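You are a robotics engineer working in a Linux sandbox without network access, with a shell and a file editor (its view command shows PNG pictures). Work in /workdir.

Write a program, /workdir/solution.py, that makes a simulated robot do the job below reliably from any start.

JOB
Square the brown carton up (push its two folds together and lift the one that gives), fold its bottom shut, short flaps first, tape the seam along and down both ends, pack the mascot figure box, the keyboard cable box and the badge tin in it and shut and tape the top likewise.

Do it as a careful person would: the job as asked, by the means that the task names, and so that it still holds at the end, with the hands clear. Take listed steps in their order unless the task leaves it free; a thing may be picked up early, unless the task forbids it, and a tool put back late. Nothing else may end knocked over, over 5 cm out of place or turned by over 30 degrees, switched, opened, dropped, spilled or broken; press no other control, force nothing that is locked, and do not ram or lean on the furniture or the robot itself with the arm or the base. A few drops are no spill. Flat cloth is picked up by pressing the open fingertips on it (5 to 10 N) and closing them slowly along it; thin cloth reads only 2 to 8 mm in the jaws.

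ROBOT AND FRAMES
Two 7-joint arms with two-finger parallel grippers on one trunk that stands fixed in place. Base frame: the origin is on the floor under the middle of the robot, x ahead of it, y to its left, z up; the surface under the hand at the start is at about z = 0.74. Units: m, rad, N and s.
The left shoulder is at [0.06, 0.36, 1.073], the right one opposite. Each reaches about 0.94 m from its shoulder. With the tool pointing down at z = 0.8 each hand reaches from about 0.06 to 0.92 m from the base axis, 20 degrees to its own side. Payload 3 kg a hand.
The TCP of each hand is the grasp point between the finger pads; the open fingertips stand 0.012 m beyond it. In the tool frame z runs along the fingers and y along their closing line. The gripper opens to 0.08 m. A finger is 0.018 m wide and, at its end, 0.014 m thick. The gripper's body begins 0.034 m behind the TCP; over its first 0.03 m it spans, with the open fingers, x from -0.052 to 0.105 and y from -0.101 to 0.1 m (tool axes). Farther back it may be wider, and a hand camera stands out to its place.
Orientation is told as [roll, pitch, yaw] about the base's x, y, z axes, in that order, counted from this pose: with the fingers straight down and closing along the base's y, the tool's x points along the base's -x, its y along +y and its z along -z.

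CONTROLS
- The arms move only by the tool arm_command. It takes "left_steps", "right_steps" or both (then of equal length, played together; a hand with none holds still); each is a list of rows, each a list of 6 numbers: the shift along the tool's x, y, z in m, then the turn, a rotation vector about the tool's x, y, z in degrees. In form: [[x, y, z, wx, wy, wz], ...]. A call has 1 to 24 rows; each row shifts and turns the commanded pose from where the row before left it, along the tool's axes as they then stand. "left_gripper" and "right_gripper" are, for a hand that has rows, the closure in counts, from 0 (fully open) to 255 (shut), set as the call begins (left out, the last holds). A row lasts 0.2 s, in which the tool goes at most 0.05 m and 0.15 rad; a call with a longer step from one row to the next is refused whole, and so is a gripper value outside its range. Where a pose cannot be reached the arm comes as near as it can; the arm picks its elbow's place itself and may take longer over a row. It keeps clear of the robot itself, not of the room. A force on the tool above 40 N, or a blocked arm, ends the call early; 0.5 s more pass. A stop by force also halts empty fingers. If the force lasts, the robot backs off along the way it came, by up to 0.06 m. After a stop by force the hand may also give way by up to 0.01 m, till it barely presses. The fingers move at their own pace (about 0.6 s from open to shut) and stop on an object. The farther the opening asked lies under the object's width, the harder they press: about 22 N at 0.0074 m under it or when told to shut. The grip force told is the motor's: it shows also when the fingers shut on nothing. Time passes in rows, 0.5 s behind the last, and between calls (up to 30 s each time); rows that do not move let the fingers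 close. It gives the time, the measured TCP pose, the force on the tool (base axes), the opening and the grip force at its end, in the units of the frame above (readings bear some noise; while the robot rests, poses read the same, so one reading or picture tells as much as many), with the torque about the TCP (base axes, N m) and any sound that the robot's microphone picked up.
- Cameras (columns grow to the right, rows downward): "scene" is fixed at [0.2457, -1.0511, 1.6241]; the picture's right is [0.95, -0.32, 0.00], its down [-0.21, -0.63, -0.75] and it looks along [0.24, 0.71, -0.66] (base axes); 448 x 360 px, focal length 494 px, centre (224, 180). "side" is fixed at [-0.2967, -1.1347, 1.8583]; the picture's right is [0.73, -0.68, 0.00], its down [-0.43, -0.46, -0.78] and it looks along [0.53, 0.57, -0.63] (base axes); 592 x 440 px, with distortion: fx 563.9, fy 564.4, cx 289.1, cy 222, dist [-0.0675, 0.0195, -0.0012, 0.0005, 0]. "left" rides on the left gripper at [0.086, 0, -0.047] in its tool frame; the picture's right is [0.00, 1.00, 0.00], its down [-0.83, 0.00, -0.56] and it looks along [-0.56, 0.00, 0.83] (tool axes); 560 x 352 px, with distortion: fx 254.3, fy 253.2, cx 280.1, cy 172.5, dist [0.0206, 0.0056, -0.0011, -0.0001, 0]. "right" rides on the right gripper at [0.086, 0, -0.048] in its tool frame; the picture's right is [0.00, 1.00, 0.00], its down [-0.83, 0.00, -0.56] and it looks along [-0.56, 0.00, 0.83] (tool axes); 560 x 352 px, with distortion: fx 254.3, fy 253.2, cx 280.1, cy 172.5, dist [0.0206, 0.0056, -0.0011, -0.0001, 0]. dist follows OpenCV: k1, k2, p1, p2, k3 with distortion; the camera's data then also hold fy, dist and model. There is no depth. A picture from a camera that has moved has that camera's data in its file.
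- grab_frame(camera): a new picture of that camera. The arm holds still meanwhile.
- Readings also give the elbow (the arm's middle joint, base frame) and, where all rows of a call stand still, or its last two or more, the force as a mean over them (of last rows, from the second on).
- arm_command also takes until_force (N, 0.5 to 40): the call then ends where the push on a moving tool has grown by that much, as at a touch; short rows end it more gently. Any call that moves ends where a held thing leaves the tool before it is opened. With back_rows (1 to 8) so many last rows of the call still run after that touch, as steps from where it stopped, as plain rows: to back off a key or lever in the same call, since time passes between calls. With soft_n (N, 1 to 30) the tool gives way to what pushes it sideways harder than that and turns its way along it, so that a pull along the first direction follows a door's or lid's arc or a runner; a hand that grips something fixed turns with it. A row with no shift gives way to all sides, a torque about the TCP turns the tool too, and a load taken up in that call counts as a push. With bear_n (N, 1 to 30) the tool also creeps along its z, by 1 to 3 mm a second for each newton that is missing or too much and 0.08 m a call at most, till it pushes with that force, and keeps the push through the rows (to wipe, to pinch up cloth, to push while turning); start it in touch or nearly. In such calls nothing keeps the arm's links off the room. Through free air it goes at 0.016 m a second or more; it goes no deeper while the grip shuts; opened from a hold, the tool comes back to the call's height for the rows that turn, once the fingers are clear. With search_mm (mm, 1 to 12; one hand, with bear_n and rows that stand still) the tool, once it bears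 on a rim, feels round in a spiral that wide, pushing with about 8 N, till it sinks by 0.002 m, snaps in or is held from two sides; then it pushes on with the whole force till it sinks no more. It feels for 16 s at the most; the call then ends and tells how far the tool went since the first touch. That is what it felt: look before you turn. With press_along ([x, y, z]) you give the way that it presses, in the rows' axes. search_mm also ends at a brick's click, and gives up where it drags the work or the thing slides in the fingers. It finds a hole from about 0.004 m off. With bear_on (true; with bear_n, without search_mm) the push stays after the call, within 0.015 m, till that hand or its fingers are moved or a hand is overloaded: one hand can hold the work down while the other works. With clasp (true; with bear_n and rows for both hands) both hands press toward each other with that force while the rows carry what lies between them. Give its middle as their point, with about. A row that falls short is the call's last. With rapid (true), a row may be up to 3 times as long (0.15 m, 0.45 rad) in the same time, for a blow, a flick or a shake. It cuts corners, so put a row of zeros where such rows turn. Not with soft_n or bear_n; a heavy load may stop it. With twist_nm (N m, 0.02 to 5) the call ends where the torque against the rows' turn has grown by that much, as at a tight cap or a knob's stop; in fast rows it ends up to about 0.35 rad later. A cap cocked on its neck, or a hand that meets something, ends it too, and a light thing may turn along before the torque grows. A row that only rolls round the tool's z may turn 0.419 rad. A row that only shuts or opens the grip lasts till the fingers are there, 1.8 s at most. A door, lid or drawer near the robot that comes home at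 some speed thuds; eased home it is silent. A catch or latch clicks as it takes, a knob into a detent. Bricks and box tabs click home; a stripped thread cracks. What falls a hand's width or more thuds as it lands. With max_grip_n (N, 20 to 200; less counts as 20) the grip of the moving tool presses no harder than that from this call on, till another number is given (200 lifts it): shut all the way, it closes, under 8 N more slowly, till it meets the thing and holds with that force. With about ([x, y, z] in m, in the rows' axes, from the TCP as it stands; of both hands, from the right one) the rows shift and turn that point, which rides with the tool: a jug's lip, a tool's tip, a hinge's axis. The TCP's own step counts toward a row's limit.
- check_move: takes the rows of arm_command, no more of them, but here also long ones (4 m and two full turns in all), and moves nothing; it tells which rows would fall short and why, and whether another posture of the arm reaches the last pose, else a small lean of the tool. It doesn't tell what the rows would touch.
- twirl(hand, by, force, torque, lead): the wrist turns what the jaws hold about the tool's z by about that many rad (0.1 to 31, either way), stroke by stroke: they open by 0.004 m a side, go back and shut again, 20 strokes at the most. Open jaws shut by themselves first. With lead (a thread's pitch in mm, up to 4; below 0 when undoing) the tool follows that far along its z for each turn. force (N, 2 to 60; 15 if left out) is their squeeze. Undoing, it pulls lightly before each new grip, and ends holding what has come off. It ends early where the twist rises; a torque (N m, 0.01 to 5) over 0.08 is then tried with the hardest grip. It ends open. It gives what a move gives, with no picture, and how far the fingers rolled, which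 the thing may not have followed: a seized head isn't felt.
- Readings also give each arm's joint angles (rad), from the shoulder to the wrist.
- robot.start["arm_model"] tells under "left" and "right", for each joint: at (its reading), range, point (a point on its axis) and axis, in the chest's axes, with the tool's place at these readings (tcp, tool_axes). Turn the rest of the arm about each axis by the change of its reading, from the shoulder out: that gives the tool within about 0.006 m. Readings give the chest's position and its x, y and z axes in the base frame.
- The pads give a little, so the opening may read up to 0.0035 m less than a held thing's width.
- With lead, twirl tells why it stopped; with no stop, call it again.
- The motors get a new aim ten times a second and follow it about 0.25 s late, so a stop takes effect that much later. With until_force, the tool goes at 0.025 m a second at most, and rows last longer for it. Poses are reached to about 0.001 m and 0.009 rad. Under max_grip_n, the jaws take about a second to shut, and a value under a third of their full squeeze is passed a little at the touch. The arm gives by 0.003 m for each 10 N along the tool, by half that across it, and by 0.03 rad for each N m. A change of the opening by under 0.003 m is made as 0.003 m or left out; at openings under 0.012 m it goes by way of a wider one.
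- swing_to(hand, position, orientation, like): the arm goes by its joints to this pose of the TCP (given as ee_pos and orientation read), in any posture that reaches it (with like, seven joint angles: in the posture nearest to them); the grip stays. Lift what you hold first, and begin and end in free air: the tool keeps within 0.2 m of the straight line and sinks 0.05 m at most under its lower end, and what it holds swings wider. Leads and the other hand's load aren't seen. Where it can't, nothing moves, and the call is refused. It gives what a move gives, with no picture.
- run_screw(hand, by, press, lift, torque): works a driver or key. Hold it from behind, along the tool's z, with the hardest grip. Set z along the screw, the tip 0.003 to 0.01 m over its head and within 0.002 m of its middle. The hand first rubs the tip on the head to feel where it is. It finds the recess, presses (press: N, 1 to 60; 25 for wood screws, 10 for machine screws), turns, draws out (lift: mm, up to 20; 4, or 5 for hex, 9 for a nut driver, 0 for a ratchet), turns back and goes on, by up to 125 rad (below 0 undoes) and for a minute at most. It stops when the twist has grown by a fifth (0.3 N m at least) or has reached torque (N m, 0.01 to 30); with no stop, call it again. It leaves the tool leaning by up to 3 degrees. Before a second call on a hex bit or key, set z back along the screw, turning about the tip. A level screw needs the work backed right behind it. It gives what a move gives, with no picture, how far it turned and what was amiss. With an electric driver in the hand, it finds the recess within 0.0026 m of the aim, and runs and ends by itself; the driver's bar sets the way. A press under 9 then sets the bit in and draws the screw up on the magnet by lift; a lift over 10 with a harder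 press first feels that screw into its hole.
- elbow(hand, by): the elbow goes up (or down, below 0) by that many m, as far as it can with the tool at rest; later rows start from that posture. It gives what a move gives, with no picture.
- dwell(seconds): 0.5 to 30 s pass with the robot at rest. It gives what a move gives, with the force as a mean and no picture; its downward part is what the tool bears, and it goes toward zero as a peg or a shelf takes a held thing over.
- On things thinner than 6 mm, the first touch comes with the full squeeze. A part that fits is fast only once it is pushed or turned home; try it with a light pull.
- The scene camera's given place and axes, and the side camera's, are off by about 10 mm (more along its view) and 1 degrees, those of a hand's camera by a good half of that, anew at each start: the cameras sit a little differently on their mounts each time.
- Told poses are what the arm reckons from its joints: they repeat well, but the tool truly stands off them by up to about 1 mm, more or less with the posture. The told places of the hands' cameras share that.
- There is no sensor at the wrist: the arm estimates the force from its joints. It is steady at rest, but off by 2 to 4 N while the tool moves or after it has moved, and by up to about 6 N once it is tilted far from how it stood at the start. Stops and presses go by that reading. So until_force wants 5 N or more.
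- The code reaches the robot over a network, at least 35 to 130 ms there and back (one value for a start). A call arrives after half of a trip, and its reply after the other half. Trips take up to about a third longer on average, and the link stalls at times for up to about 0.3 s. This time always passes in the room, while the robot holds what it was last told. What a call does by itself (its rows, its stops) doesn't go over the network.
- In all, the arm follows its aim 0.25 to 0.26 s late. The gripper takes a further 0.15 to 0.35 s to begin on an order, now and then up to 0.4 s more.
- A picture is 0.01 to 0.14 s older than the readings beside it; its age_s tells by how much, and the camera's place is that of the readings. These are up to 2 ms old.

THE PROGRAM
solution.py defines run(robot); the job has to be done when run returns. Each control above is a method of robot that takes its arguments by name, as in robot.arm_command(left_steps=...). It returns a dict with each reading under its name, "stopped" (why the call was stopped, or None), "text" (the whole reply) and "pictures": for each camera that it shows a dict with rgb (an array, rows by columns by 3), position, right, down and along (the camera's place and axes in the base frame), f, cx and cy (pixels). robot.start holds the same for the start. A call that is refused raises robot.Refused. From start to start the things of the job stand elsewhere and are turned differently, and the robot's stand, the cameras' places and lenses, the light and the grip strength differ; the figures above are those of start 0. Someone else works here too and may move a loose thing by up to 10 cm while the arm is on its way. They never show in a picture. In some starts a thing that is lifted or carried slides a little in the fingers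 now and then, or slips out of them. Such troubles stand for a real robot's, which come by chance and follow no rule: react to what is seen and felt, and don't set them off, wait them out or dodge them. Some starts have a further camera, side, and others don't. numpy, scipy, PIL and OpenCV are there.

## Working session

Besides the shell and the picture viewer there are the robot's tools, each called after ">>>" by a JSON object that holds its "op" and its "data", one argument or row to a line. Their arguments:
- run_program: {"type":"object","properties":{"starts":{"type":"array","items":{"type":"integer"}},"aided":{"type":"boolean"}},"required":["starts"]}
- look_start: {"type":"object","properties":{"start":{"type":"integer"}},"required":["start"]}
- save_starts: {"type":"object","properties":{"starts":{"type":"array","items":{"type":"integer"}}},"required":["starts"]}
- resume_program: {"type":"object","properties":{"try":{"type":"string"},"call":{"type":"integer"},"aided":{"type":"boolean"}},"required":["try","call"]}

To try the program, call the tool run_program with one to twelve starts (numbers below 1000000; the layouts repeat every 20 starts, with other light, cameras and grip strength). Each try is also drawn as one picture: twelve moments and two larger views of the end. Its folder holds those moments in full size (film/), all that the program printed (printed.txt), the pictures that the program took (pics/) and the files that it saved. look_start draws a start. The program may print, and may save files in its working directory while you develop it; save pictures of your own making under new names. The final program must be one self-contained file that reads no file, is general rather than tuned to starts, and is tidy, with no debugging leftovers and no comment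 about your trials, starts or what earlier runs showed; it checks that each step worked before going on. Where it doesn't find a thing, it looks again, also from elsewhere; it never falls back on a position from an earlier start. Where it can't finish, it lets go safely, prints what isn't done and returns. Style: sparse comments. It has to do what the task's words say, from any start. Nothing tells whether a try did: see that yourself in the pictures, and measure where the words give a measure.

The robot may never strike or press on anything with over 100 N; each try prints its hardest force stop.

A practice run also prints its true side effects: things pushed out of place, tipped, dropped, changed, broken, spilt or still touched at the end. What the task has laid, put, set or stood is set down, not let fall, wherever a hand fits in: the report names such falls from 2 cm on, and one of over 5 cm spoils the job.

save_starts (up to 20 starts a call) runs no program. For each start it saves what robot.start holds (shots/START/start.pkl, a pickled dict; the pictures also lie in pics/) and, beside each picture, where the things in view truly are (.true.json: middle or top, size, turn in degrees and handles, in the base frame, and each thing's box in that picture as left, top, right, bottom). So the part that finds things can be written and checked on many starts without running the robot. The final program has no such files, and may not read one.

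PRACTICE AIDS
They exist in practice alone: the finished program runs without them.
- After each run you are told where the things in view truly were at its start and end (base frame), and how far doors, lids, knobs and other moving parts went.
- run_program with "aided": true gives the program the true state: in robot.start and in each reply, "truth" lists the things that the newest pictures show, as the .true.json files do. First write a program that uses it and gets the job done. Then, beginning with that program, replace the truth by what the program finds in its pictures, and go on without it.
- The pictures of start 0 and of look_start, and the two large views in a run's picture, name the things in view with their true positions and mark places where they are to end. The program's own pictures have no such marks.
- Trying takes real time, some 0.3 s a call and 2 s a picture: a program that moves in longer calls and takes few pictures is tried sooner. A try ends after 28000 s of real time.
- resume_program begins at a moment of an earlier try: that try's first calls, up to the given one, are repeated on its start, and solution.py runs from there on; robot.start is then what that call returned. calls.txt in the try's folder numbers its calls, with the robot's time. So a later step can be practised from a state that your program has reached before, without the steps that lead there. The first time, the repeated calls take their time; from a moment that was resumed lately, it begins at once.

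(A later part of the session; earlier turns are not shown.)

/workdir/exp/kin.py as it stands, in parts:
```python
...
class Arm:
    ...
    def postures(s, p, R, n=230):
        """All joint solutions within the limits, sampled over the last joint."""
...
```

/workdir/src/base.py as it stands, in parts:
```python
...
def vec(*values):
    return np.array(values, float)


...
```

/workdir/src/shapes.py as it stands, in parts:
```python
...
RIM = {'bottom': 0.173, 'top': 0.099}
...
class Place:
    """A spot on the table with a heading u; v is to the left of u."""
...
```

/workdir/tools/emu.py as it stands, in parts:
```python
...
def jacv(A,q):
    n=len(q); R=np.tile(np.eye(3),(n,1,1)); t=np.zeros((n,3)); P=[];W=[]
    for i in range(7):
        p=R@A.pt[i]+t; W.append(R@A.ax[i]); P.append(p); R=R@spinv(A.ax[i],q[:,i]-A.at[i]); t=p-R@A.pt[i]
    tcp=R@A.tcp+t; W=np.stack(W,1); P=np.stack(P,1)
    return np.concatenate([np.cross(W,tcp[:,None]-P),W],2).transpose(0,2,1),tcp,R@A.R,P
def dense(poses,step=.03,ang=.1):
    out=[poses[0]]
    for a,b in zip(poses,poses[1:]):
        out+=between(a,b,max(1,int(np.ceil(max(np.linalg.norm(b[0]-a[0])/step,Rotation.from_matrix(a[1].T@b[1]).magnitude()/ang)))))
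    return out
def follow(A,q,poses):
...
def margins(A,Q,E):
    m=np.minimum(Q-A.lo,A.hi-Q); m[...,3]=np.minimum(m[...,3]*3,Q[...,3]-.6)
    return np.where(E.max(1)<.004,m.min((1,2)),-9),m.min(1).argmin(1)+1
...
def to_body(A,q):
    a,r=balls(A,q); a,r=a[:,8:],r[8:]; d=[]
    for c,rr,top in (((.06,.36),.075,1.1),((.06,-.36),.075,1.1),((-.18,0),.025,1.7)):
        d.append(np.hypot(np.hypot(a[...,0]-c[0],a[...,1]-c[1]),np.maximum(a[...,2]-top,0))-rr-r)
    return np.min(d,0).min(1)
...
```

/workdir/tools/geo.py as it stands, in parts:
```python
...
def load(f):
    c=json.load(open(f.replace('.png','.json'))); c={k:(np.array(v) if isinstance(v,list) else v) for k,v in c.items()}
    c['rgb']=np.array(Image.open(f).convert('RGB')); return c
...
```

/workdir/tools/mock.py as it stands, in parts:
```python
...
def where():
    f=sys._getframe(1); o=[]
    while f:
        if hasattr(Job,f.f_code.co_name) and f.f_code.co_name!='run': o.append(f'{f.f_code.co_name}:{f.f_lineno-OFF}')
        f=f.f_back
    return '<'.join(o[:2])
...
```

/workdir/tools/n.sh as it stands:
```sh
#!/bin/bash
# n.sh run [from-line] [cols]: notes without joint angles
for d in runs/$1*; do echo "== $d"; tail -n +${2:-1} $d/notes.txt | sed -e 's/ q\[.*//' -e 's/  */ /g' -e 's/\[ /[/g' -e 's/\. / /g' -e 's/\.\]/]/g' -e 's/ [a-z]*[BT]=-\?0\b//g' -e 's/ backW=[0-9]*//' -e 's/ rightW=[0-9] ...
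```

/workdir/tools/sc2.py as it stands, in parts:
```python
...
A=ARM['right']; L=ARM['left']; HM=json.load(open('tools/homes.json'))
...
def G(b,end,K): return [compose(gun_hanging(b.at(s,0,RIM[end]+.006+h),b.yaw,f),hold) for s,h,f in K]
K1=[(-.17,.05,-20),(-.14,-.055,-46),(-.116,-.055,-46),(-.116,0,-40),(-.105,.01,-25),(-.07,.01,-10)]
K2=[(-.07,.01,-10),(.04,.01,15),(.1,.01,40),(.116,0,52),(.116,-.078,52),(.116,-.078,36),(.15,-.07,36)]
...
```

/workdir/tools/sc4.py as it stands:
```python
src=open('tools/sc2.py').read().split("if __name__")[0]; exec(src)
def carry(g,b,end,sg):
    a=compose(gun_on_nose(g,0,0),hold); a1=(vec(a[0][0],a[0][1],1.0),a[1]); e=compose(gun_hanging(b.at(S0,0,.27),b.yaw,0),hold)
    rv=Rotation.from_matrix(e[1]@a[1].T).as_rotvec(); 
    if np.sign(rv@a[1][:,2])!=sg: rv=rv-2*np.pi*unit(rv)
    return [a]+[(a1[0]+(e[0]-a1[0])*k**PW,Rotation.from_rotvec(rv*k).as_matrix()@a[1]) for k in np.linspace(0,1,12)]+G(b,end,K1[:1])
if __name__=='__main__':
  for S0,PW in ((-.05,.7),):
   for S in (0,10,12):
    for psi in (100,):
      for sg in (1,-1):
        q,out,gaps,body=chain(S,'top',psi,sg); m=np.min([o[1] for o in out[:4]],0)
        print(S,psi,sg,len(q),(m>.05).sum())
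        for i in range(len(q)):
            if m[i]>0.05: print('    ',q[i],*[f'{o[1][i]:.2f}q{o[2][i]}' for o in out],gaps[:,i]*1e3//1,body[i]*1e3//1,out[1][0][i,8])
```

```bash
cd /workdir; grep -h -o "grasp_force[^,]*" runs/06*/calls.txt | sort | uniq -c | head; head -c 1500 runs/061_start0/calls.txt; echo; ls runs | tr '\n' ' '; tools/n.sh 068 1 220 | tail -22
```

```text
1 1.2 s arm_command
2 2.9 s arm_command
3 3.1 s grab_frame
4 3.2 s grab_frame
5 5.4 s arm_command
6 5.5 s grab_frame
7 5.7 s grab_frame
8 7.7 s arm_command
9 7.8 s grab_frame
10 7.9 s grab_frame
11 10.5 s arm_command
12 10.6 s grab_frame
13 10.7 s grab_frame
14 12.7 s arm_command
15 12.8 s grab_frame
16 12.9 s grab_frame
17 17.0 s arm_command
18 17.1 s grab_frame
19 17.2 s grab_frame
20 22.0 s arm_command
21 23.2 s arm_command
22 26.0 s arm_command
23 27.1 s arm_command
24 28.3 s arm_command
25 29.3 s arm_command
26 29.4 s grab_frame
27 29.5 s grab_frame
28 33.6 s arm_command
29 34.9 s arm_command
30 36.1 s arm_command
31 37.1 s arm_command
32 38.5 s arm_command
33 39.5 s arm_command
34 39.6 s grab_frame
35 39.8 s grab_frame
36 43.1 s arm_command
37 44.5 s arm_command
38 45.9 s arm_command
39 47.1 s arm_command
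40 50.6 s arm_command
41 56.0 s arm_command
42 57.8 s arm_command
43 63.3 s arm_command
44 65.5 s arm_command
45 67.5 s arm_command
46 70.5 s arm_command
47 70.6 s grab_frame
48 70.7 s grab_frame
49 74.2 s arm_command
50 75.4 s arm_command
51 76.8 s arm_command
52 78.6 s arm_command
53 79.7 s arm_command
54 81.1 s arm_command
55 82.1 s arm_command
56 82.9 s arm_command
57 85.5 s arm_command
58 85.6 s grab_frame
59 85.7 s grab_frame
60 87.8 s arm_command
61 91.0 s arm_command
62 92.4 s arm_command
63 94.2 s arm_command
64 95.4 s arm_command
65 97.0 s arm_command
66 99.2 s arm_command
67 99.3 s grab_frame
68 99.4 s grab_frame
69 104.6 s arm_command
70 107.0 s arm_command
002_start0 003_start8 004_start8 005_start8 006_start8 007_start8 008_start8 009_start8 010_start8 011_start8 012_start8 013_start8 014_start8 015_start8 016_start8 017_start8 018_start8 019_start8 020_start8 021_start8 022_start8 023_start8 024_start8 025_start8 026_start8 027_start8 028_start8 029_start8 030_start8 031_start8 032_start8 033_start8 034_start8 035_start8 036_start8 037_start8 038_start8 039_start8 040_start8 041_start8 042_start8 043_start8 044_start8 045_start8 046_start8 047_start0 047_start1 047_start2 047_start3 048_start10 048_start11 048_start4 048_start5 048_start6 048_start7 048_start8 048_start9 049_start12 049_start13 049_start14 049_start15 049_start16 049_start17 049_start18 049_start19 050_start12 051_start0 051_start15 052_start0 053_start0 053_start15 054_start0 054_start15 055_start1 055_start15 055_start18 056_start1 056_start15 057_start1 058_start1 058_start11 058_start14 058_start6 059_start0 059_start1 060_start0 061_start0 061_start8 062_start0 063_start0 064_start0 065_start0 066_start0 067_start0 068_start8 == runs/068_start8
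68 creased [-1.1 -1 4.2] [2.4 -1.3 4 ] | t=122 F[-5 4 6][5 -1 10] C[0.432, -0.169, 0.866] -88.0 90 backB=90 backT=1 frontB=90 frontT=1 leftB=90 leftW=90 rightB=90
72 turned [-1.2 0.5 -1 ] [0.6 -3.2 0.4] | t=132 F[-3 1 1][4 -2 1] C[0.432, -0.169, 0.866] -88.0 90 backB=43 backT=1 frontB=43 frontT=1 leftB=86 leftW=90 rightB=86
76 box (0.515,-0.164,125) | t=136 F[-2 1 -1][1 3 -0] C[0.452, -0.208, 0.866] -55.0 90 backB=43 backT=1 frontB=43 frontT=1 leftB=86 leftW=90 rightB=86
83 gun 0.022 | t=150 F[-1 1 -1][2 0 2] C[0.452, -0.208, 0.866] -55.0 90 backB=43 backT=1 frontB=43 frontT=1 leftB=86 leftW=90 rightB=86
87 stood [-1.2 0.2 21.3] 21.800 | t=160 F[-1 2 -1][-0 2 -4] C[0.452, -0.208, 0.866] -55.0 90 backB=43 backT=1 frontB=43 frontT=1 leftB=86 leftW=90 rightB=86
89 hung [-1 0.4 20.9] 21.800 | t=166 F[-3 0 -1][2 0 -5] C[0.452, -0.208, 0.866] -55.0 90 backB=43 backT=1 frontB=43 frontT=1 leftB=86 leftW=90 rightB=86
93 held [1.3 -1.1 7.2] | t=173 F[-4 0 13][3 -0 -4] C[0.453, -0.207, 0.866] -55.0 90 backB=90 backT=2 frontB=90 frontT=1 leftB=90 leftW=90 rightB=90
95 [-0.16 0.03 -20 ] True [3.7 0.8] [-164.2 -16.9 208.1] 21.800 38.000 | t=174 F[-5 0 13][2 1 -4] C[0.453, -0.207, 0.866] -55.0 90 backB=90 backT=2 frontB=90 frontT=1 leftB=90 leftW=90 rightB=90
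98 [-0.135 -0.055 -48 ] True [3.6 1 ] [-138.3 -17.8 120.1] 22.100 22.800 | t=178 F[-3 -1 13][2 0 -3] C[0.453, -0.207, 0.866] -55.0 90 backB=90 backT=2 frontB=90 frontT=1 leftB=90 leftW=90 rightB=90
100 [-0.111 -0.04 -48 ] True [4 3.4] [-120.8 -2.3 128.7] 22.800 25.900 | t=180 F[-3 -1 12][3 -1 -5] C[0.453, -0.207, 0.866] -55.0 90 backB=90 backT=2 frontB=90 frontT=1 leftB=90 leftW=90 rightB=90
102 [-0.16 0.03 -20 ] True [4.3 1 ] [-159 -3.5 209.9] 22.100 23.400 | t=184 F[-3 -1 12][2 1 -6] C[0.453, -0.207, 0.866] -55.0 90 backB=90 backT=2 frontB=90 frontT=1 leftB=90 leftW=90 rightB=90
105 [-0.135 -0.055 -48 ] True [3.9 1 ] [-134.9 -3.4 123.9] 22.100 23.200 | t=188 F[-3 -2 12][1 1 -2] C[0.453, -0.207, 0.866] -55.0 90 backB=90 backT=2 frontB=90 frontT=1 leftB=90 leftW=90 rightB=90
107 [-0.111 -0.04 -48 ] True [4.6 3.9] [-122.1 -2.7 126.7] 22.800 23.100 | t=190 F[-3 -1 13][4 -2 -7] C[0.453, -0.207, 0.866] -55.0 90 backB=90 backT=2 frontB=90 frontT=1 leftB=90 leftW=90 rightB=90
109 [-0.16 0.03 -20 ] True [4.7 1.3] [-160.3 -2.9 209.9] 22.100 20.200 | t=194 F[-3 -1 13][3 -1 -5] C[0.453, -0.207, 0.866] -55.0 90 backB=90 backT=2 frontB=90 frontT=1 leftB=90 leftW=90 rightB=90
112 [-0.135 -0.055 -48 ] True [4.8 1.3] [-136.9 -4.9 123.4] 22.100 30.000 | t=198 F[-3 0 13][3 1 -2] C[0.453, -0.207, 0.866] -55.0 90 backB=90 backT=2 frontB=90 frontT=1 leftB=90 leftW=90 rightB=90
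114 [-0.111 -0.04 -48 ] True [4.9 3.1] [-121.8 0.8 128.8] 22.400 32.300 rip | t=200 F[-2 -1 12][4 -2 -4] C[0.453, -0.207, 0.866] -55.0 90 backB=90 backT=2 frontB=90 frontT=1 leftB=90 leftW=90 rightB=90
116 [-0.16 0.03 -20 ] True [5.1 1.3] [-158.3 -1.6 209.7] 22.100 30.200 rip | t=204 F[-2 -2 11][1 -0 -4] C[0.453, -0.207, 0.866] -55.0 90 backB=90 backT=2 frontB=90 frontT=1 leftB=90 leftW=90 rightB=90
```

```bash
cd /workdir; time python3 tools/sc4.py; python3 - <<'E'
import json,numpy as np
H=json.load(open('tools/homes.json'))
for k,v in H.items(): print(k,*[np.round(x,2) for x in v])
E
```

```text
0 100 1 89 0
0 100 -1 89 0
10 100 1 57 5
     [-1.9   1.73  1.13  2.56 -2.36  1.   -2.48] 0.10q2 0.11q2 0.30q7 0.26q7 0.35q2 [81. 15.] 45.0 [-1.86  1.55  1.18  2.58 -2.62  0.24  1.63]
     [-1.83  1.59  1.14  2.55 -2.33  0.9  -2.39] 0.23q2 0.11q2 0.30q7 0.26q7 0.35q2 [81. 15.] 45.0 [-1.86  1.55  1.18  2.58 -2.62  0.24  1.63]
     [-1.77  1.46  1.13  2.53 -2.31  0.81 -2.29] 0.29q2 0.11q2 0.30q7 0.26q7 0.35q2 [81. 15.] 45.0 [-1.86  1.55  1.18  2.58 -2.62  0.24  1.63]
     [-1.7   1.34  1.11  2.51 -2.31  0.71 -2.19] 0.36q3 0.13q2 0.30q7 0.26q7 0.35q2 [81. 15.] 45.0 [-1.85  1.54  1.19  2.57 -2.63  0.23  1.65]
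     [-1.64  1.22  1.09  2.49 -2.31  0.62 -2.1 ] 0.22q3 0.13q2 0.30q7 0.26q7 0.35q2 [81. 15.] 45.0 [-1.85  1.54  1.19  2.57 -2.64  0.23  1.65]
10 100 -1 57 0
12 100 1 73 0
12 100 -1 73 0
0 [ 0.54 -0.52 10.  ] [ 0.54 -0.19 91.  ] [  0.76  -0.27 -90.  ] [4.6e-01 1.0e-01 1.7e+02] 0.35 0.02
1 [ 0.62 -0.41 13.  ] [ 5.4e-01 -7.0e-02  9.1e+01] [  0.81  -0.17 -90.  ] [ 0.7  0.2 91. ] 0.4 0.04
2 [ 0.43 -0.41 17.  ] [ 0.51 -0.16 91.  ] [  0.69  -0.16 -80.  ] [ 0.42  0.13 84.  ] 0.25 0.01
3 [ 0.56 -0.46  6.  ] [ 0.49 -0.14 91.  ] [  0.76  -0.22 -90.  ] [  0.51   0.12 -88.  ] 0.35 0.03
4 [ 0.43 -0.45  7.  ] [ 0.49 -0.12 88.  ] [  0.66  -0.21 -92.  ] [  0.42   0.14 -87.  ] 0.25 0.02
5 [ 0.47 -0.48  4.  ] [ 0.5  -0.15 94.  ] [  0.67  -0.22 -87.  ] [   0.38    0.17 -162.  ] 0.25 0.02
6 [ 0.61 -0.52  9.  ] [ 0.53 -0.19 91.  ] [  0.81  -0.27 -90.  ] [ 6.4e-01  7.0e-02 -9.4e+01] 0.4 0.03
7 [ 0.52 -0.54 18.  ] [ 0.47 -0.21 94.  ] [  0.71  -0.32 -90.  ] [ 4.9e-01  4.0e-02 -9.4e+01] 0.3 0.02
8 [ 0.51 -0.49  0.  ] [ 0.51 -0.15 91.  ] [  0.71  -0.26 -87.  ] [  0.57   0.13 -84.  ] 0.3 0.03
9 [ 0.53 -0.52  4.  ] [ 0.49 -0.19 94.  ] [  0.71  -0.27 -90.  ] [ 4.9e-01  6.0e-02 -9.1e+01] 0.3 0.03
10 [ 0.56 -0.38 10.  ] [ 4.7e-01 -6.0e-02  8.8e+01] [  0.76  -0.12 -90.  ] [ 0.49  0.28 12.  ] 0.35 0.02
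11 [ 0.57 -0.41 11.  ] [ 5.3e-01 -8.0e-02  9.4e+01] [  0.81  -0.17 -90.  ] [  0.6    0.17 -96.  ] 0.4 0.03
12 [ 0.43 -0.53  8.  ] [ 0.5  -0.18 94.  ] [  0.69  -0.28 -73.  ] [ 4.1e-01  7.0e-02 -7.7e+01] 0.25 0.02
13 [ 0.55 -0.43  9.  ] [ 0.51 -0.15 91.  ] [  0.76  -0.17 -90.  ] [0.48 0.21 0.  ] 0.35 0.02
14 [ 0.62 -0.48  7.  ] [ 0.53 -0.14 91.  ] [  0.81  -0.22 -90.  ] [   0.57    0.12 -102.  ] 0.4 0.03
15 [ 0.43 -0.49 -1.  ] [ 0.49 -0.21 91.  ] [   0.68   -0.25 -106.  ] [0.42 0.14 7.  ] 0.25 0.02
16 [ 0.48 -0.36 15.  ] [ 4.6e-01 -3.0e-02  9.1e+01] [  0.75  -0.15 -77.  ] [ 0.57  0.2  84.  ] 0.3 0.02
17 [ 0.55 -0.5   1.  ] [ 0.47 -0.19 94.  ] [  0.76  -0.22 -90.  ] [ 5.40e-01  1.40e-01 -1.79e+02] 0.35 0.02
18 [ 0.53 -0.4   8.  ] [ 0.5  -0.13 91.  ] [  0.73  -0.27 -86.  ] [   0.48    0.22 -174.  ] 0.35 0.02
19 [ 0.53 -0.46 10.  ] [ 0.47 -0.14 88.  ] [  0.76  -0.22 -90.  ] [  0.48   0.2  -21.  ] 0.35 0.02
real	0m10.129s
user	0m9.863s
sys	0m0.146s
```

```bash
cd /workdir; cat > tools/sc5.py <<'E'
src=open('tools/sc2.py').read().split("if __name__")[0]; exec(src)
def swivel(A,q):
    P=jacv(A,q)[3]; S,E,W=P[:,1],P[:,3],P[:,5]; n=W-S; n/=np.linalg.norm(n,axis=1,keepdims=True)
    up=Z-n*n[:,2:]; up/=np.linalg.norm(up,axis=1,keepdims=True); rt=np.cross(n,up)
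    return np.degrees(np.arctan2(((E-S)*rt).sum(1),((E-S)*up).sum(1)))
def passes(b,end,n=70):
    P1=G(b,end,K1); q=A.postures(*P1[0],n=n); out=[];qq=q
    for P in (P1,G(b,end,K2)):
        Q,_,E=follow(A,qq,dense(P)); out.append((Q,*margins(A,Q,E))); qq=Q[:,-1]
    return q,out
if __name__=='__main__':
  for x,y in ((.52,-.16),(.48,-.2),(.5,-.08)):
    for psi in (95,110,125):
      for end in RIM:
        b=Place(x,y,psi); q,out=passes(b,end); m=np.minimum(out[0][1],out[1][1]); sw=swivel(A,q)
        ok=np.where(m>.1)[0]
        groups={}
        for i in ok: groups.setdefault((np.sign(q[i,1]),round(q[i,2]/3),np.sign(q[i,5]),tuple(np.round(out[1][0][i,-1]/1.5))),[]).append(i)
        print(x,y,psi,end,len(q),len(ok))
        for g in groups.values():
            if len(g)<2: continue
            i=g[np.argmax(m[g])]; print(f'     n={len(g)} sw {sw[g].min():.0f}..{sw[g].max():.0f} m={m[i]:.2f}',q[i],'->',out[1][0][i,-1],f'{swivel(A,out[1][0][[i],-1])[0]:.0f} body {min(to_body(A,o[0][i]).min() for o in out)*1e3:.0f}')
E
time python3 tools/sc5.py
```

```text
0.52 -0.16 95 bottom 117 45
     n=5 sw -93..-34 m=0.22 [-1.07 -0.75  0.78  2.66  1.79  0.88 -1.32] -> [-0.82 -1.34  1.66  2.22  0.5   0.43  0.36] -76 body 114
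     n=2 sw 51..80 m=0.33 [ 0.88 -0.91 -1.26  2.64 -1.46  0.1   0.92] -> [ 1.75  0.29 -0.8   2.14 -1.29  0.89  1.5 ] -12 body 142
     n=15 sw 19..44 m=0.18 [ 0.7  -0.72 -0.98  2.81 -0.31 -0.12  0.  ] -> [-0.82 -1.34  1.66  2.23  0.49  0.43  0.37] -76 body 85
     n=7 sw 27..33 m=0.29 [ 0.77 -0.52 -1.19  2.43 -2.09 -0.28  1.75] -> [ 1.44  0.24 -0.46  2.13 -1.36  0.97  1.52] -6 body 147
     n=5 sw -93..-34 m=0.22 [ 2.07  0.75 -2.36  2.66  1.79  0.88 -1.32] -> [ 2.32  1.34 -1.48  2.22  0.5   0.43  0.36] -76 body 114
     n=8 sw 24..33 m=0.28 [-2.39  0.51  1.96  2.45 -2.   -0.29  1.66] -> [-1.56 -0.26  2.53  2.14 -1.33  0.94  1.51] -9 body 145
0.52 -0.16 95 top 132 29
     n=4 sw -91..-63 m=0.19 [-1.48 -1.14  1.19  2.76  2.15  1.3  -1.32] -> [-0.87 -1.36  1.8   2.22  0.42  0.34  0.54] -74 body 115
     n=5 sw 44..48 m=0.27 [ 1.05 -0.8  -1.46  2.48 -2.4  -0.02  1.83] -> [ 1.93  0.62 -1.03  2.15 -1.12  0.63  1.57] -30 body 132
     n=4 sw -91..-63 m=0.19 [ 1.66  1.14 -1.95  2.76  2.15  1.3  -1.32] -> [ 2.27  1.36 -1.34  2.22  0.42  0.34  0.54] -74 body 115
     n=3 sw 74..92 m=0.15 [-2.09  1.29  1.64  2.64 -1.97  0.38  1.08] -> [-0.03  0.76  1.18  2.13 -1.91  1.59  1.62] 40 body 132
     n=6 sw 51..67 m=0.25 [-2.09  0.87  1.66  2.53 -2.22  0.03  1.58] -> [ 0.05  0.66  1.08  2.13 -1.84  1.5   1.64] 33 body 132
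     n=5 sw 44..48 m=0.27 [-2.09  0.8   1.68  2.48 -2.4  -0.02  1.83] -> [-1.21 -0.62  2.11  2.15 -1.12  0.63  1.57] -30 body 132
0.52 -0.16 110 bottom 82 21
     n=8 sw -97..49 m=0.22 [ 1.14 -0.85 -1.31  2.55 -0.32  0.08 -0.25] -> [-0.63 -1.23  1.71  2.47  0.77  0.13  0.02] -70 body 57
     n=5 sw -97..-46 m=0.19 [ 1.56  0.81 -2.02  2.43  1.85  1.33 -1.41] -> [ 2.52  1.27 -1.43  2.46  0.87  0.16 -0.06] -72 body 53
     n=8 sw 51..75 m=0.22 [ 1.15 -0.87 -1.33  2.54 -0.43  0.09 -0.16] -> [-0.63 -1.21  1.7   2.48  0.68  0.11  0.09] -68 body 60
0.52 -0.16 110 top 116 18
     n=5 sw -95..-57 m=0.16 [-1.74 -0.97  1.32  2.5   2.06  1.46 -1.49] -> [-0.71 -1.28  1.89  2.45  0.82  0.03  0.11] -70 body 56
     n=4 sw 41..44 m=0.10 [ 1.52 -0.77 -1.73  2.08 -2.71 -0.31  2.08] -> [ 1.75  0.25 -0.75  2.36 -1.68  0.76  1.81] -10 body 158
     n=5 sw -95..-57 m=0.16 [ 1.4   0.97 -1.83  2.5   2.06  1.46 -1.49] -> [ 2.44  1.28 -1.26  2.45  0.82  0.03  0.11] -70 body 56
     n=4 sw 41..44 m=0.10 [-1.62  0.77  1.41  2.08 -2.71 -0.31  2.08] -> [-1.39 -0.25  2.39  2.36 -1.68  0.76  1.81] -10 body 158
0.52 -0.16 125 bottom 52 21
     n=7 sw -103..-1 m=0.26 [-1.86 -0.71  1.37  2.17  1.79  1.48 -1.49] -> [-0.44 -1.29  1.73  2.52  1.89  0.14 -1.09] -73 body 22
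     n=6 sw -103..-44 m=0.11 [ 1.28  0.71 -1.77  2.17  1.79  1.48 -1.49] -> [ 2.67  1.19 -1.4   2.49  1.95  0.04 -1.21] -67 body 22
     n=7 sw 61..92 m=0.17 [ 1.56 -1.54 -1.38  2.19 -1.16  0.69  0.09] -> [-0.47 -0.91  1.64  2.77  0.4  -0.29  0.11] -52 body 61
0.52 -0.16 125 top 58 10
     n=7 sw -102..-32 m=0.26 [ 1.18  0.53 -1.53  2.21  1.77  1.28 -1.66] -> [ 2.57  1.27 -1.26  2.37  2.46  0.02 -1.6 ] -68 body 26
0.48 -0.2 95 bottom 96 26
     n=5 sw -93..36 m=0.21 [-1.34 -0.97  0.81  2.74  1.79  1.23 -1.32] -> [-0.66 -1.34  1.64  2.41  0.54  0.41  0.33] -76 body 72
     n=7 sw 24..36 m=0.19 [ 0.63 -0.58 -1.16  2.42 -2.33 -0.37  1.91] -> [ 0.87  0.08  0.17  2.31 -1.45  1.08  1.59] 1 body 113
     n=4 sw -93..-46 m=0.21 [ 1.8   0.97 -2.33  2.74  1.79  1.23 -1.32] -> [ 2.48  1.34 -1.5   2.41  0.54  0.41  0.33] -76 body 72
     n=7 sw 24..36 m=0.19 [-2.51  0.58  1.98  2.42 -2.33 -0.37  1.91] -> [-1.5  -0.09  2.53  2.32 -1.41  1.03  1.58] -3 body 111
0.48 -0.2 95 top 151 36
     n=4 sw -91..-60 m=0.19 [-1.55 -1.13  1.1   2.83  2.06  1.42 -1.41] -> [-0.72 -1.35  1.8   2.41  0.5   0.31  0.5 ] -75 body 74
     n=2 sw 47..47 m=0.33 [ 0.84 -0.82 -1.49  2.61 -2.05 -0.11  1.33] -> [ 2.13  0.53 -1.17  2.32 -1.2   0.66  1.66] -28 body 91
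     n=2 sw 46..46 m=0.29 [ 0.85 -0.8  -1.47  2.57 -2.19 -0.13  1.5 ] -> [ 1.93  0.38 -0.95  2.31 -1.34  0.8   1.71] -17 body 91
     n=6 sw 46..46 m=0.28 [ 0.86 -0.79 -1.46  2.54 -2.33 -0.14  1.66] -> [ 1.71  0.3  -0.71  2.31 -1.41  0.89  1.73] -11 body 91
     n=4 sw -91..-60 m=0.19 [ 1.59  1.13 -2.04  2.83  2.06  1.42 -1.41] -> [ 2.43  1.35 -1.34  2.41  0.5   0.31  0.5 ] -75 body 74
     n=4 sw 55..84 m=0.31 [-2.31  0.95  1.64  2.69 -1.8   0.    1.  ] -> [-0.11  0.6   1.23  2.31 -1.82  1.53  1.71] 32 body 89
     n=3 sw 48..51 m=0.32 [-2.31  0.89  1.64  2.67 -1.86 -0.05  1.08] -> [-0.09  0.56  1.2   2.31 -1.79  1.49  1.72] 30 body 90
     n=2 sw 47..47 m=0.33 [-2.3   0.82  1.66  2.61 -2.05 -0.11  1.33] -> [-1.01 -0.53  1.97  2.32 -1.2   0.66  1.66] -28 body 91
     n=7 sw 46..46 m=0.29 [-2.28  0.8   1.68  2.55 -2.26 -0.14  1.58] -> [-1.32 -0.33  2.32  2.31 -1.38  0.85  1.73] -14 body 91
0.48 -0.2 110 bottom 71 24
     n=7 sw -96..47 m=0.23 [ 0.89 -0.83 -1.11  2.62  0.25  0.18 -0.74] -> [-0.45 -1.26  1.68  2.63  0.87  0.15 -0.04] -72 body 28
     n=4 sw -96..-62 m=0.14 [ 1.08  1.62 -2.04  2.57  2.32  2.16 -1.16] -> [ 2.7   1.26 -1.46  2.63  0.88  0.15 -0.04] -72 body 26
     n=8 sw 49..64 m=0.22 [ 1.02 -1.11 -1.34  2.58 -0.77  0.27  0.  ] -> [-0.44 -1.05  1.5   2.7  -0.13  0.05  0.72] -60 body 59
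     n=4 sw 68..91 m=0.23 [ 1.04 -1.17 -1.35  2.56 -0.89  0.32  0.09] -> [-0.44 -1.05  1.49  2.7  -0.19  0.06  0.76] -60 body 61
0.48 -0.2 110 top 100 10
     n=5 sw -95..-54 m=0.17 [-1.77 -0.94  1.24  2.57  1.97  1.54 -1.57] -> [-0.55 -1.26  1.9   2.61  0.91  0.02  0.08] -70 body 29
     n=5 sw -95..-54 m=0.15 [ 1.37  0.94 -1.91  2.57  1.97  1.54 -1.57] -> [ 2.59  1.25 -1.25  2.62  0.86  0.01  0.11] -70 body 30
0.48 -0.2 125 bottom 48 8
     n=6 sw -101..45 m=0.22 [-1.99 -1.02  1.25  2.27  1.93  1.85 -1.49] -> [-0.24 -1.28  1.72  2.7   1.85  0.12 -1.  ] -73 body 25
0.48 -0.2 125 top 52 1
0.5 -0.08 95 bottom 135 32
     n=4 sw -87..-45 m=0.23 [-0.89 -0.93  0.85  2.74  1.87  0.8  -1.16] -> [-0.86 -1.36  1.67  1.99  0.39  0.61  0.5 ] -77 body 90
     n=3 sw 57..85 m=0.24 [ 0.98 -1.02 -1.15  2.7  -1.79  0.3   1.33] -> [ 1.83  0.5  -0.82  1.93 -1.04  0.9   1.38] -21 body 90
     n=2 sw 41..47 m=0.29 [ 0.83 -0.77 -1.06  2.66 -1.82  0.05  1.5 ] -> [ 1.71  0.45 -0.68  1.92 -1.11  0.95  1.41] -16 body 90
     n=7 sw 29..37 m=0.29 [ 0.79 -0.71 -1.02  2.64 -1.87 -0.01  1.58] -> [ 1.71  0.45 -0.68  1.92 -1.11  0.95  1.41] -16 body 90
     n=4 sw -87..-45 m=0.23 [ 2.25  0.93 -2.29  2.74  1.87  0.8  -1.16] -> [ 2.28  1.36 -1.48  1.99  0.39  0.61  0.5 ] -77 body 90
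     n=2 sw 70..85 m=0.19 [-2.07  1.24  1.95  2.72 -1.81  0.51  1.25] -> [-1.25 -0.54  2.24  1.94 -0.98  0.86  1.35] -24 body 90
     n=3 sw 41..57 m=0.29 [-2.31  0.77  2.09  2.66 -1.82  0.05  1.5 ] -> [-1.43 -0.45  2.46  1.92 -1.11  0.95  1.41] -16 body 90
     n=7 sw 29..37 m=0.29 [-2.36  0.71  2.12  2.64 -1.87 -0.01  1.58] -> [-1.43 -0.45  2.46  1.92 -1.11  0.95  1.41] -16 body 90
0.5 -0.08 95 top 95 16
     n=4 sw -94..-68 m=0.21 [-1.17 -1.24  1.2   2.84  2.21  1.13 -1.16] -> [-0.9  -1.37  1.8   1.99  0.3   0.53  0.67] -74 body 90
     n=4 sw -94..-68 m=0.21 [ 1.97  1.24 -1.94  2.84  2.21  1.13 -1.16] -> [ 2.24  1.37 -1.34  1.99  0.3   0.53  0.67] -74 body 90
     n=8 sw 44..66 m=0.11 [-2.1   0.78  1.88  2.61 -2.48  0.13  2.08] -> [ 0.24  0.85  1.08  1.9  -1.87  1.66  1.58] 41 body 90
0.5 -0.08 110 bottom 110 42
     n=9 sw -97..52 m=0.20 [-0.89 -0.52  0.8   2.51  1.74  0.81 -1.41] -> [-0.64 -1.32  1.68  2.27  0.61  0.31  0.22] -75 body 47
     n=7 sw 21..32 m=0.22 [ 1.32 -0.49 -1.47  2.21 -2.27 -0.34  1.91] -> [ 1.52  0.19 -0.39  2.18 -1.47  0.91  1.53] -4 body 93
     n=6 sw -97..-24 m=0.20 [ 2.25  0.52 -2.35  2.51  1.74  0.81 -1.41] -> [ 2.5   1.32 -1.46  2.27  0.61  0.31  0.22] -75 body 47
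     n=8 sw 16..32 m=0.22 [-1.82  0.49  1.67  2.21 -2.27 -0.34  1.91] -> [-1.41 -0.22  2.53  2.18 -1.44  0.87  1.53] -7 body 93
     n=7 sw 39..44 m=0.20 [ 1.16 -0.73 -1.24  2.64 -0.52 -0.06  0.09] -> [-0.64 -1.31  1.68  2.27  0.59  0.31  0.24] -74 body 48
0.5 -0.08 110 top 154 33
     n=5 sw -95..-57 m=0.17 [-1.43 -1.    1.26  2.6   2.12  1.3  -1.41] -> [-0.7  -1.34  1.83  2.27  0.52  0.22  0.41] -73 body 49
     n=6 sw 43..45 m=0.34 [ 1.46 -0.77 -1.63  2.33 -2.27 -0.11  1.66] -> [ 2.13  0.62 -1.09  2.18 -1.24  0.53  1.63] -31 body 93
     n=5 sw -95..-57 m=0.17 [ 1.71  1.   -1.88  2.6   2.12  1.3  -1.41] -> [ 2.44  1.34 -1.31  2.27  0.52  0.22  0.41] -73 body 49
     n=6 sw 54..99 m=0.29 [-1.73  0.94  1.53  2.44 -1.9   0.03  1.16] -> [ 0.06  0.76  1.22  2.19 -1.99  1.54  1.59] 41 body 93
     n=5 sw 45..51 m=0.34 [-1.69  0.78  1.5   2.34 -2.2  -0.1   1.58] -> [ 0.17  0.62  1.09  2.18 -1.9   1.41  1.63] 31 body 93
     n=6 sw 43..45 m=0.34 [-1.68  0.77  1.51  2.33 -2.27 -0.11  1.66] -> [-1.01 -0.62  2.05  2.18 -1.24  0.53  1.63] -31 body 93
0.5 -0.08 125 bottom 62 19
     n=9 sw -98..59 m=0.22 [ 1.54 -1.   -1.46  2.36 -0.64  0.22 -0.08] -> [-0.48 -1.09  1.75  2.52  0.79 -0.05 -0.11] -61 body 20
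     n=5 sw -98..-52 m=0.14 [ 1.53  0.85 -1.87  2.28  1.9   1.45 -1.41] -> [ 2.66  1.18 -1.37  2.46  1.14  0.02 -0.39] -66 body 5
     n=5 sw 62..90 m=0.21 [ 1.55 -1.05 -1.47  2.35 -0.76  0.25  0.  ] -> [-0.48 -1.08  1.74  2.53  0.71 -0.06 -0.04] -61 body 22
0.5 -0.08 125 top 96 10
     n=5 sw -97..-59 m=0.17 [-1.71 -0.99  1.42  2.35  2.08  1.53 -1.49] -> [-0.62 -1.14  1.99  2.43  1.12 -0.16 -0.28] -60 body 9
     n=5 sw -97..-59 m=0.16 [ 1.43  0.99 -1.73  2.35  2.08  1.53 -1.49] -> [ 2.52  1.14 -1.16  2.45  1.07 -0.17 -0.23] -60 body 9
real	0m5.535s
user	0m5.578s
sys	0m0.079s
```

```bash
cd /workdir; cat > tools/sc6.py <<'E'
src=open('tools/sc5.py').read().split("\nif __name__=='__main__':\n  for x")[0]; exec(src)
def nearest(A,pose,like):
    q=A.postures(*pose,n=400); return q[[np.linalg.norm(q-like,axis=1).argmin()]]
def trial(S,end,like,psi=None):
    b=Place(*HM[str(S)][1]) if psi is None else Place(*HM[str(S)][1][:2],psi)
    P1=G(b,end,K1); q=nearest(A,P1[0],like); out=[];qq=q
    for P in (P1,G(b,end,K2),G(b,end,K3)):
        Q,_,E=follow(A,qq,dense(P)); out.append((Q[0],*margins(A,Q,E))); qq=Q[:,-1]
    return b,q[0],out
if __name__=='__main__':
  for like in ([.85,-.75,-1.35,2.55,-2.1,-.1,1.55],[.9,-.9,-1.35,2.6,-1.8,0,1.2]):
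    print(like)
    for S in range(20):
      r=[trial(S,end,vec(*like)) for end in RIM]
      print(S,r[0][0].spot[0],*[' '.join(f'{o[1][0]:.2f}q{o[2][0]}' for o in x[2])+f' sw {swivel(A,x[1][None])[0]:.0f}>{swivel(A,x[2][1][0][-1:])[0]:.0f} |' for x in r],r[1][1],r[1][2][1][0][-1])
E
time python3 tools/sc6.py
```

```text
[0.85, -0.75, -1.35, 2.55, -2.1, -0.1, 1.55]
0 [ 0.54 -0.19 91.  ] 0.29q6 0.45q7 0.47q7 sw 29>-9 | 0.25q2 -0.20q1 0.01q1 sw 51>80 | [ 1.03 -0.87 -1.51  2.5  -2.21  0.04  1.57] [ 2.86 -1.42 -1.64  2.18 -2.45  2.06  1.31]
1 [ 0.54 -0.07 91.  ] 0.20q2 -0.53q1 -0.37q1 sw 39>84 | 0.06q2 -0.51q1 -0.37q1 sw 51>84 | [ 1.18 -0.9  -1.33  2.62 -2.32  0.34  1.89] [ 3.24 -1.5  -1.65  1.75 -2.52  2.07  1.24]
2 [ 0.51 -0.16 91.  ] 0.35q6 0.40q7 0.42q7 sw 30>-7 | 0.21q2 -0.31q1 -0.11q1 sw 52>83 | [ 0.9  -0.92 -1.39  2.64 -2.25  0.11  1.63] [ 2.97 -1.45 -1.63  2.14 -2.44  2.16  1.34]
3 [ 0.49 -0.14 91.  ] 0.32q7 0.38q7 0.41q7 sw 30>-5 | 0.19q2 -0.38q1 -0.17q1 sw 53>83 | [ 0.81 -0.94 -1.32  2.73 -2.25  0.12  1.65] [ 3.04 -1.46 -1.62  2.13 -2.42  2.2   1.37]
4 [ 0.49 -0.12 88.  ] 0.26q5 0.32q7 0.34q7 sw 44>-11 | 0.10q2 -0.43q1 -0.28q1 sw 53>84 | [ 0.77 -0.97 -1.21  2.82 -2.27  0.24  1.76] [ 3.14 -1.48 -1.63  1.98 -2.43  2.22  1.36]
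5 [ 0.5  -0.15 94.  ] 0.30q6 0.42q7 0.44q7 sw 30>-5 | 0.25q2 0.30q7 -0.25q6 sw 52>-31 | [ 0.93 -0.9  -1.41  2.62 -2.23  0.06  1.59] [ 2.    0.63 -1.05  2.16 -1.05  0.66  1.55]
6 [ 0.53 -0.19 91.  ] 0.29q6 0.44q7 0.46q7 sw 29>-7 | 0.25q2 -0.21q1 0.00q1 sw 51>80 | [ 0.98 -0.87 -1.48  2.53 -2.22  0.03  1.57] [ 2.86 -1.41 -1.64  2.2  -2.43  2.08  1.34]
7 [ 0.47 -0.21 94.  ] 0.17q6 0.41q7 0.48q7 sw 30>1 | 0.32q6 0.28q7 0.30q7 sw 46>-15 | [ 0.79 -0.8  -1.46  2.59 -2.19 -0.15  1.49] [ 1.88  0.33 -0.89  2.33 -1.36  0.85  1.73]
8 [ 0.51 -0.15 91.  ] 0.34q2 0.39q7 0.41q7 sw 30>-8 | 0.19q2 -0.34q1 -0.14q1 sw 53>83 | [ 0.91 -0.92 -1.37  2.65 -2.26  0.13  1.66] [ 3.   -1.46 -1.63  2.11 -2.45  2.16  1.34]
9 [ 0.49 -0.19 94.  ] 0.21q6 0.45q7 0.50q7 sw 30>-0 | 0.34q2 0.33q7 0.31q7 sw 48>-22 | [ 0.85 -0.83 -1.45  2.59 -2.19 -0.08  1.5 ] [ 1.96  0.45 -1.    2.27 -1.26  0.75  1.68]
10 [ 0.47 -0.06 88.  ] 0.17q5 0.27q7 0.24q2 sw 43>-33 | -0.03q5 -0.60q1 -0.47q1 sw 51>85 | [ 0.84 -0.99 -1.08  2.9  -2.25  0.38  1.9 ] [ 3.33 -1.5  -1.63  1.77 -2.45  2.21  1.33]
11 [ 0.53 -0.08 94.  ] 0.27q2 0.35q7 0.40q7 sw 37>-25 | 0.10q2 -0.45q1 -0.30q1 sw 53>84 | [ 1.18 -0.91 -1.39  2.59 -2.3   0.26  1.79] [ 3.16 -1.49 -1.64  1.9  -2.51  2.08  1.26]
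12 [ 0.5  -0.18 94.  ] 0.24q6 0.45q7 0.48q7 sw 30>-2 | 0.30q2 0.34q7 0.32q7 sw 49>-27 | [ 0.91 -0.85 -1.46  2.58 -2.2  -0.04  1.53] [ 1.99  0.54 -1.06  2.23 -1.18  0.68  1.63]
13 [ 0.51 -0.15 91.  ] 0.35q2 0.39q7 0.42q7 sw 30>-8 | 0.20q2 -0.33q1 -0.13q1 sw 53>83 | [ 0.91 -0.92 -1.38  2.65 -2.26  0.12  1.65] [ 2.99 -1.46 -1.63  2.12 -2.45  2.16  1.34]
14 [ 0.53 -0.14 91.  ] 0.32q2 0.38q7 0.41q7 sw 32>-13 | 0.17q2 -0.33q1 -0.15q1 sw 53>83 | [ 1.02 -0.92 -1.41  2.59 -2.27  0.17  1.69] [ 3.01 -1.47 -1.64  2.05 -2.48  2.11  1.29]
15 [ 0.49 -0.21 91.  ] 0.22q6 0.45q7 0.49q7 sw 30>-0 | 0.32q2 0.33q7 0.31q7 sw 49>-21 | [ 0.76 -0.85 -1.42  2.63 -2.2  -0.06  1.52] [ 1.91  0.45 -0.97  2.26 -1.24  0.78  1.67]
16 [ 0.46 -0.03 91.  ] 0.16q2 0.27q7 -0.47q3 sw 42>-34 | -0.05q5 -0.67q1 -0.54q1 sw 50>85 | [ 0.93 -0.97 -1.08  2.88 -2.26  0.4   1.93] [ 3.4  -1.5  -1.63  1.74 -2.47  2.2   1.32]
17 [ 0.47 -0.19 94.  ] 0.21q6 0.45q7 0.49q7 sw 30>0 | 0.34q2 0.32q7 0.30q7 sw 48>-18 | [ 0.8  -0.84 -1.42  2.63 -2.21 -0.09  1.52] [ 1.93  0.41 -0.93  2.28 -1.28  0.81  1.69]
18 [ 0.5  -0.13 91.  ] 0.32q2 0.36q7 0.39q7 sw 31>-8 | 0.16q2 -0.39q1 -0.21q1 sw 53>83 | [ 0.89 -0.95 -1.32  2.71 -2.27  0.18  1.69] [ 3.07 -1.47 -1.63  2.07 -2.44  2.18  1.34]
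19 [ 0.47 -0.14 88.  ] 0.29q7 0.34q7 0.37q7 sw 28>-4 | 0.15q2 -0.40q1 -0.22q1 sw 53>84 | [ 0.69 -0.98 -1.23  2.83 -2.25  0.17  1.68] [ 3.09 -1.47 -1.62  2.07 -2.4   2.24  1.39]
[0.9, -0.9, -1.35, 2.6, -1.8, 0, 1.2]
0 [ 0.54 -0.19 91.  ] 0.30q2 0.51q7 0.43q2 sw 56>-17 | 0.19q2 -0.18q1 0.01q1 sw 60>82 | [ 1.02 -1.04 -1.52  2.56 -2.04  0.17  1.3 ] [ 2.85 -1.45 -1.63  2.18 -2.48  2.08  1.3 ]
1 [ 0.54 -0.07 91.  ] 0.20q2 -0.53q1 -0.37q1 sw 49>84 | 0.06q2 -0.51q1 -0.37q1 sw 61>84 | [ 1.22 -1.07 -1.37  2.65 -2.25  0.46  1.7 ] [ 3.24 -1.5  -1.65  1.75 -2.52  2.07  1.24]
2 [ 0.51 -0.16 91.  ] 0.26q2 0.45q7 0.38q2 sw 59>-14 | 0.18q2 -0.31q1 -0.11q1 sw 61>83 | [ 0.92 -1.07 -1.43  2.69 -2.11  0.23  1.39] [ 2.97 -1.46 -1.63  2.14 -2.44  2.16  1.34]
3 [ 0.49 -0.14 91.  ] 0.30q2 0.41q7 0.41q7 sw 47>-9 | 0.18q2 -0.38q1 -0.17q1 sw 62>83 | [ 0.84 -1.09 -1.38  2.78 -2.11  0.25  1.4 ] [ 3.04 -1.46 -1.62  2.13 -2.42  2.2   1.37]
4 [ 0.49 -0.12 88.  ] 0.27q2 0.32q7 0.34q7 sw 51>-12 | 0.10q2 -0.43q1 -0.28q1 sw 62>84 | [ 0.82 -1.13 -1.29  2.86 -2.18  0.36  1.56] [ 3.14 -1.48 -1.63  1.98 -2.43  2.22  1.36]
5 [ 0.5  -0.15 94.  ] 0.32q2 0.47q7 0.45q2 sw 54>-9 | 0.20q2 -0.31q1 -0.11q1 sw 60>82 | [ 0.94 -1.05 -1.45  2.68 -2.07  0.18  1.33] [ 2.98 -1.45 -1.62  2.2  -2.43  2.16  1.35]
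6 [ 0.53 -0.19 91.  ] 0.31q2 0.50q7 0.44q2 sw 55>-13 | 0.20q2 -0.19q1 0.00q1 sw 59>82 | [ 0.97 -1.03 -1.5   2.59 -2.04  0.16  1.3 ] [ 2.86 -1.44 -1.63  2.2  -2.46  2.1   1.32]
7 [ 0.47 -0.21 94.  ] 0.28q2 0.45q7 0.47q2 sw 71>-1 | 0.29q6 -0.22q1 0.02q1 sw 48>69 | [ 0.77 -0.84 -1.48  2.67 -1.88 -0.11  1.12] [ 2.84 -1.22 -1.64  2.38 -2.21  2.05  1.52]
8 [ 0.51 -0.15 91.  ] 0.29q2 0.42q7 0.42q7 sw 51>-12 | 0.17q2 -0.33q1 -0.14q1 sw 62>83 | [ 0.93 -1.08 -1.41  2.7  -2.13  0.26  1.42] [ 3.   -1.46 -1.63  2.11 -2.45  2.16  1.34]
9 [ 0.49 -0.19 94.  ] 0.37q2 0.47q7 0.39q2 sw 66>-4 | 0.30q2 -0.23q1 -0.01q1 sw 54>75 | [ 0.84 -0.94 -1.48  2.67 -1.94  0.01  1.17] [ 2.87 -1.31 -1.64  2.32 -2.3   2.1   1.46]
10 [ 0.47 -0.06 88.  ] 0.17q5 0.27q7 0.24q2 sw 49>-33 | -0.03q5 -0.60q1 -0.47q1 sw 60>85 | [ 0.91 -1.13 -1.17  2.93 -2.2   0.5   1.75] [ 3.33 -1.5  -1.63  1.77 -2.45  2.21  1.33]
11 [ 0.53 -0.08 94.  ] 0.27q2 0.35q7 0.40q7 sw 48>-25 | 0.10q2 -0.45q1 -0.30q1 sw 63>84 | [ 1.2  -1.1  -1.42  2.63 -2.21  0.39  1.57] [ 3.16 -1.49 -1.64  1.9  -2.51  2.08  1.26]
12 [ 0.5  -0.18 94.  ] 0.30q2 0.49q7 0.33q2 sw 64>-8 | 0.25q2 -0.23q1 -0.03q1 sw 57>78 | [ 0.9  -0.99 -1.48  2.65 -1.98  0.08  1.22] [ 2.89 -1.37 -1.63  2.28 -2.37  2.11  1.4 ]
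13 [ 0.51 -0.15 91.  ] 0.29q2 0.43q7 0.42q7 sw 48>-11 | 0.17q2 -0.33q1 -0.13q1 sw 62>83 | [ 0.93 -1.09 -1.42  2.7  -2.12  0.25  1.4 ] [ 2.99 -1.46 -1.63  2.12 -2.45  2.16  1.34]
14 [ 0.53 -0.14 91.  ] 0.28q2 0.41q7 0.42q7 sw 49>-17 | 0.15q2 -0.33q1 -0.15q1 sw 62>83 | [ 1.04 -1.09 -1.44  2.64 -2.15  0.3   1.46] [ 3.01 -1.47 -1.63  2.05 -2.48  2.11  1.29]
15 [ 0.49 -0.21 91.  ] 0.28q2 0.47q7 0.29q2 sw 66>-5 | 0.28q2 -0.22q1 0.00q1 sw 55>74 | [ 0.76 -0.97 -1.46  2.7  -1.96  0.04  1.19] [ 2.86 -1.31 -1.64  2.31 -2.28  2.11  1.47]
16 [ 0.46 -0.03 91.  ] 0.16q2 0.27q7 -0.47q3 sw 48>-34 | -0.05q5 -0.67q1 -0.54q1 sw 59>85 | [ 0.99 -1.12 -1.17  2.91 -2.21  0.52  1.78] [ 3.4  -1.5  -1.63  1.74 -2.47  2.2   1.32]
17 [ 0.47 -0.19 94.  ] 0.35q2 0.46q7 0.42q2 sw 69>-3 | 0.30q2 -0.26q1 -0.04q1 sw 54>74 | [ 0.79 -0.94 -1.46  2.7  -1.94  0.    1.17] [ 2.9  -1.3  -1.63  2.33 -2.27  2.11  1.48]
18 [ 0.5  -0.13 91.  ] 0.28q2 0.39q7 0.39q7 sw 51>-12 | 0.15q2 -0.39q1 -0.21q1 sw 62>83 | [ 0.91 -1.1  -1.37  2.75 -2.15  0.29  1.47] [ 3.07 -1.47 -1.63  2.07 -2.44  2.18  1.34]
19 [ 0.47 -0.14 88.  ] 0.25q2 0.37q7 0.31q2 sw 59>-10 | 0.14q2 -0.40q1 -0.22q1 sw 62>84 | [ 0.72 -1.12 -1.3   2.87 -2.13  0.29  1.46] [ 3.09 -1.47 -1.62  2.07 -2.4   2.24  1.39]
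real	0m10.490s
user	0m10.069s
sys	0m0.108s
```

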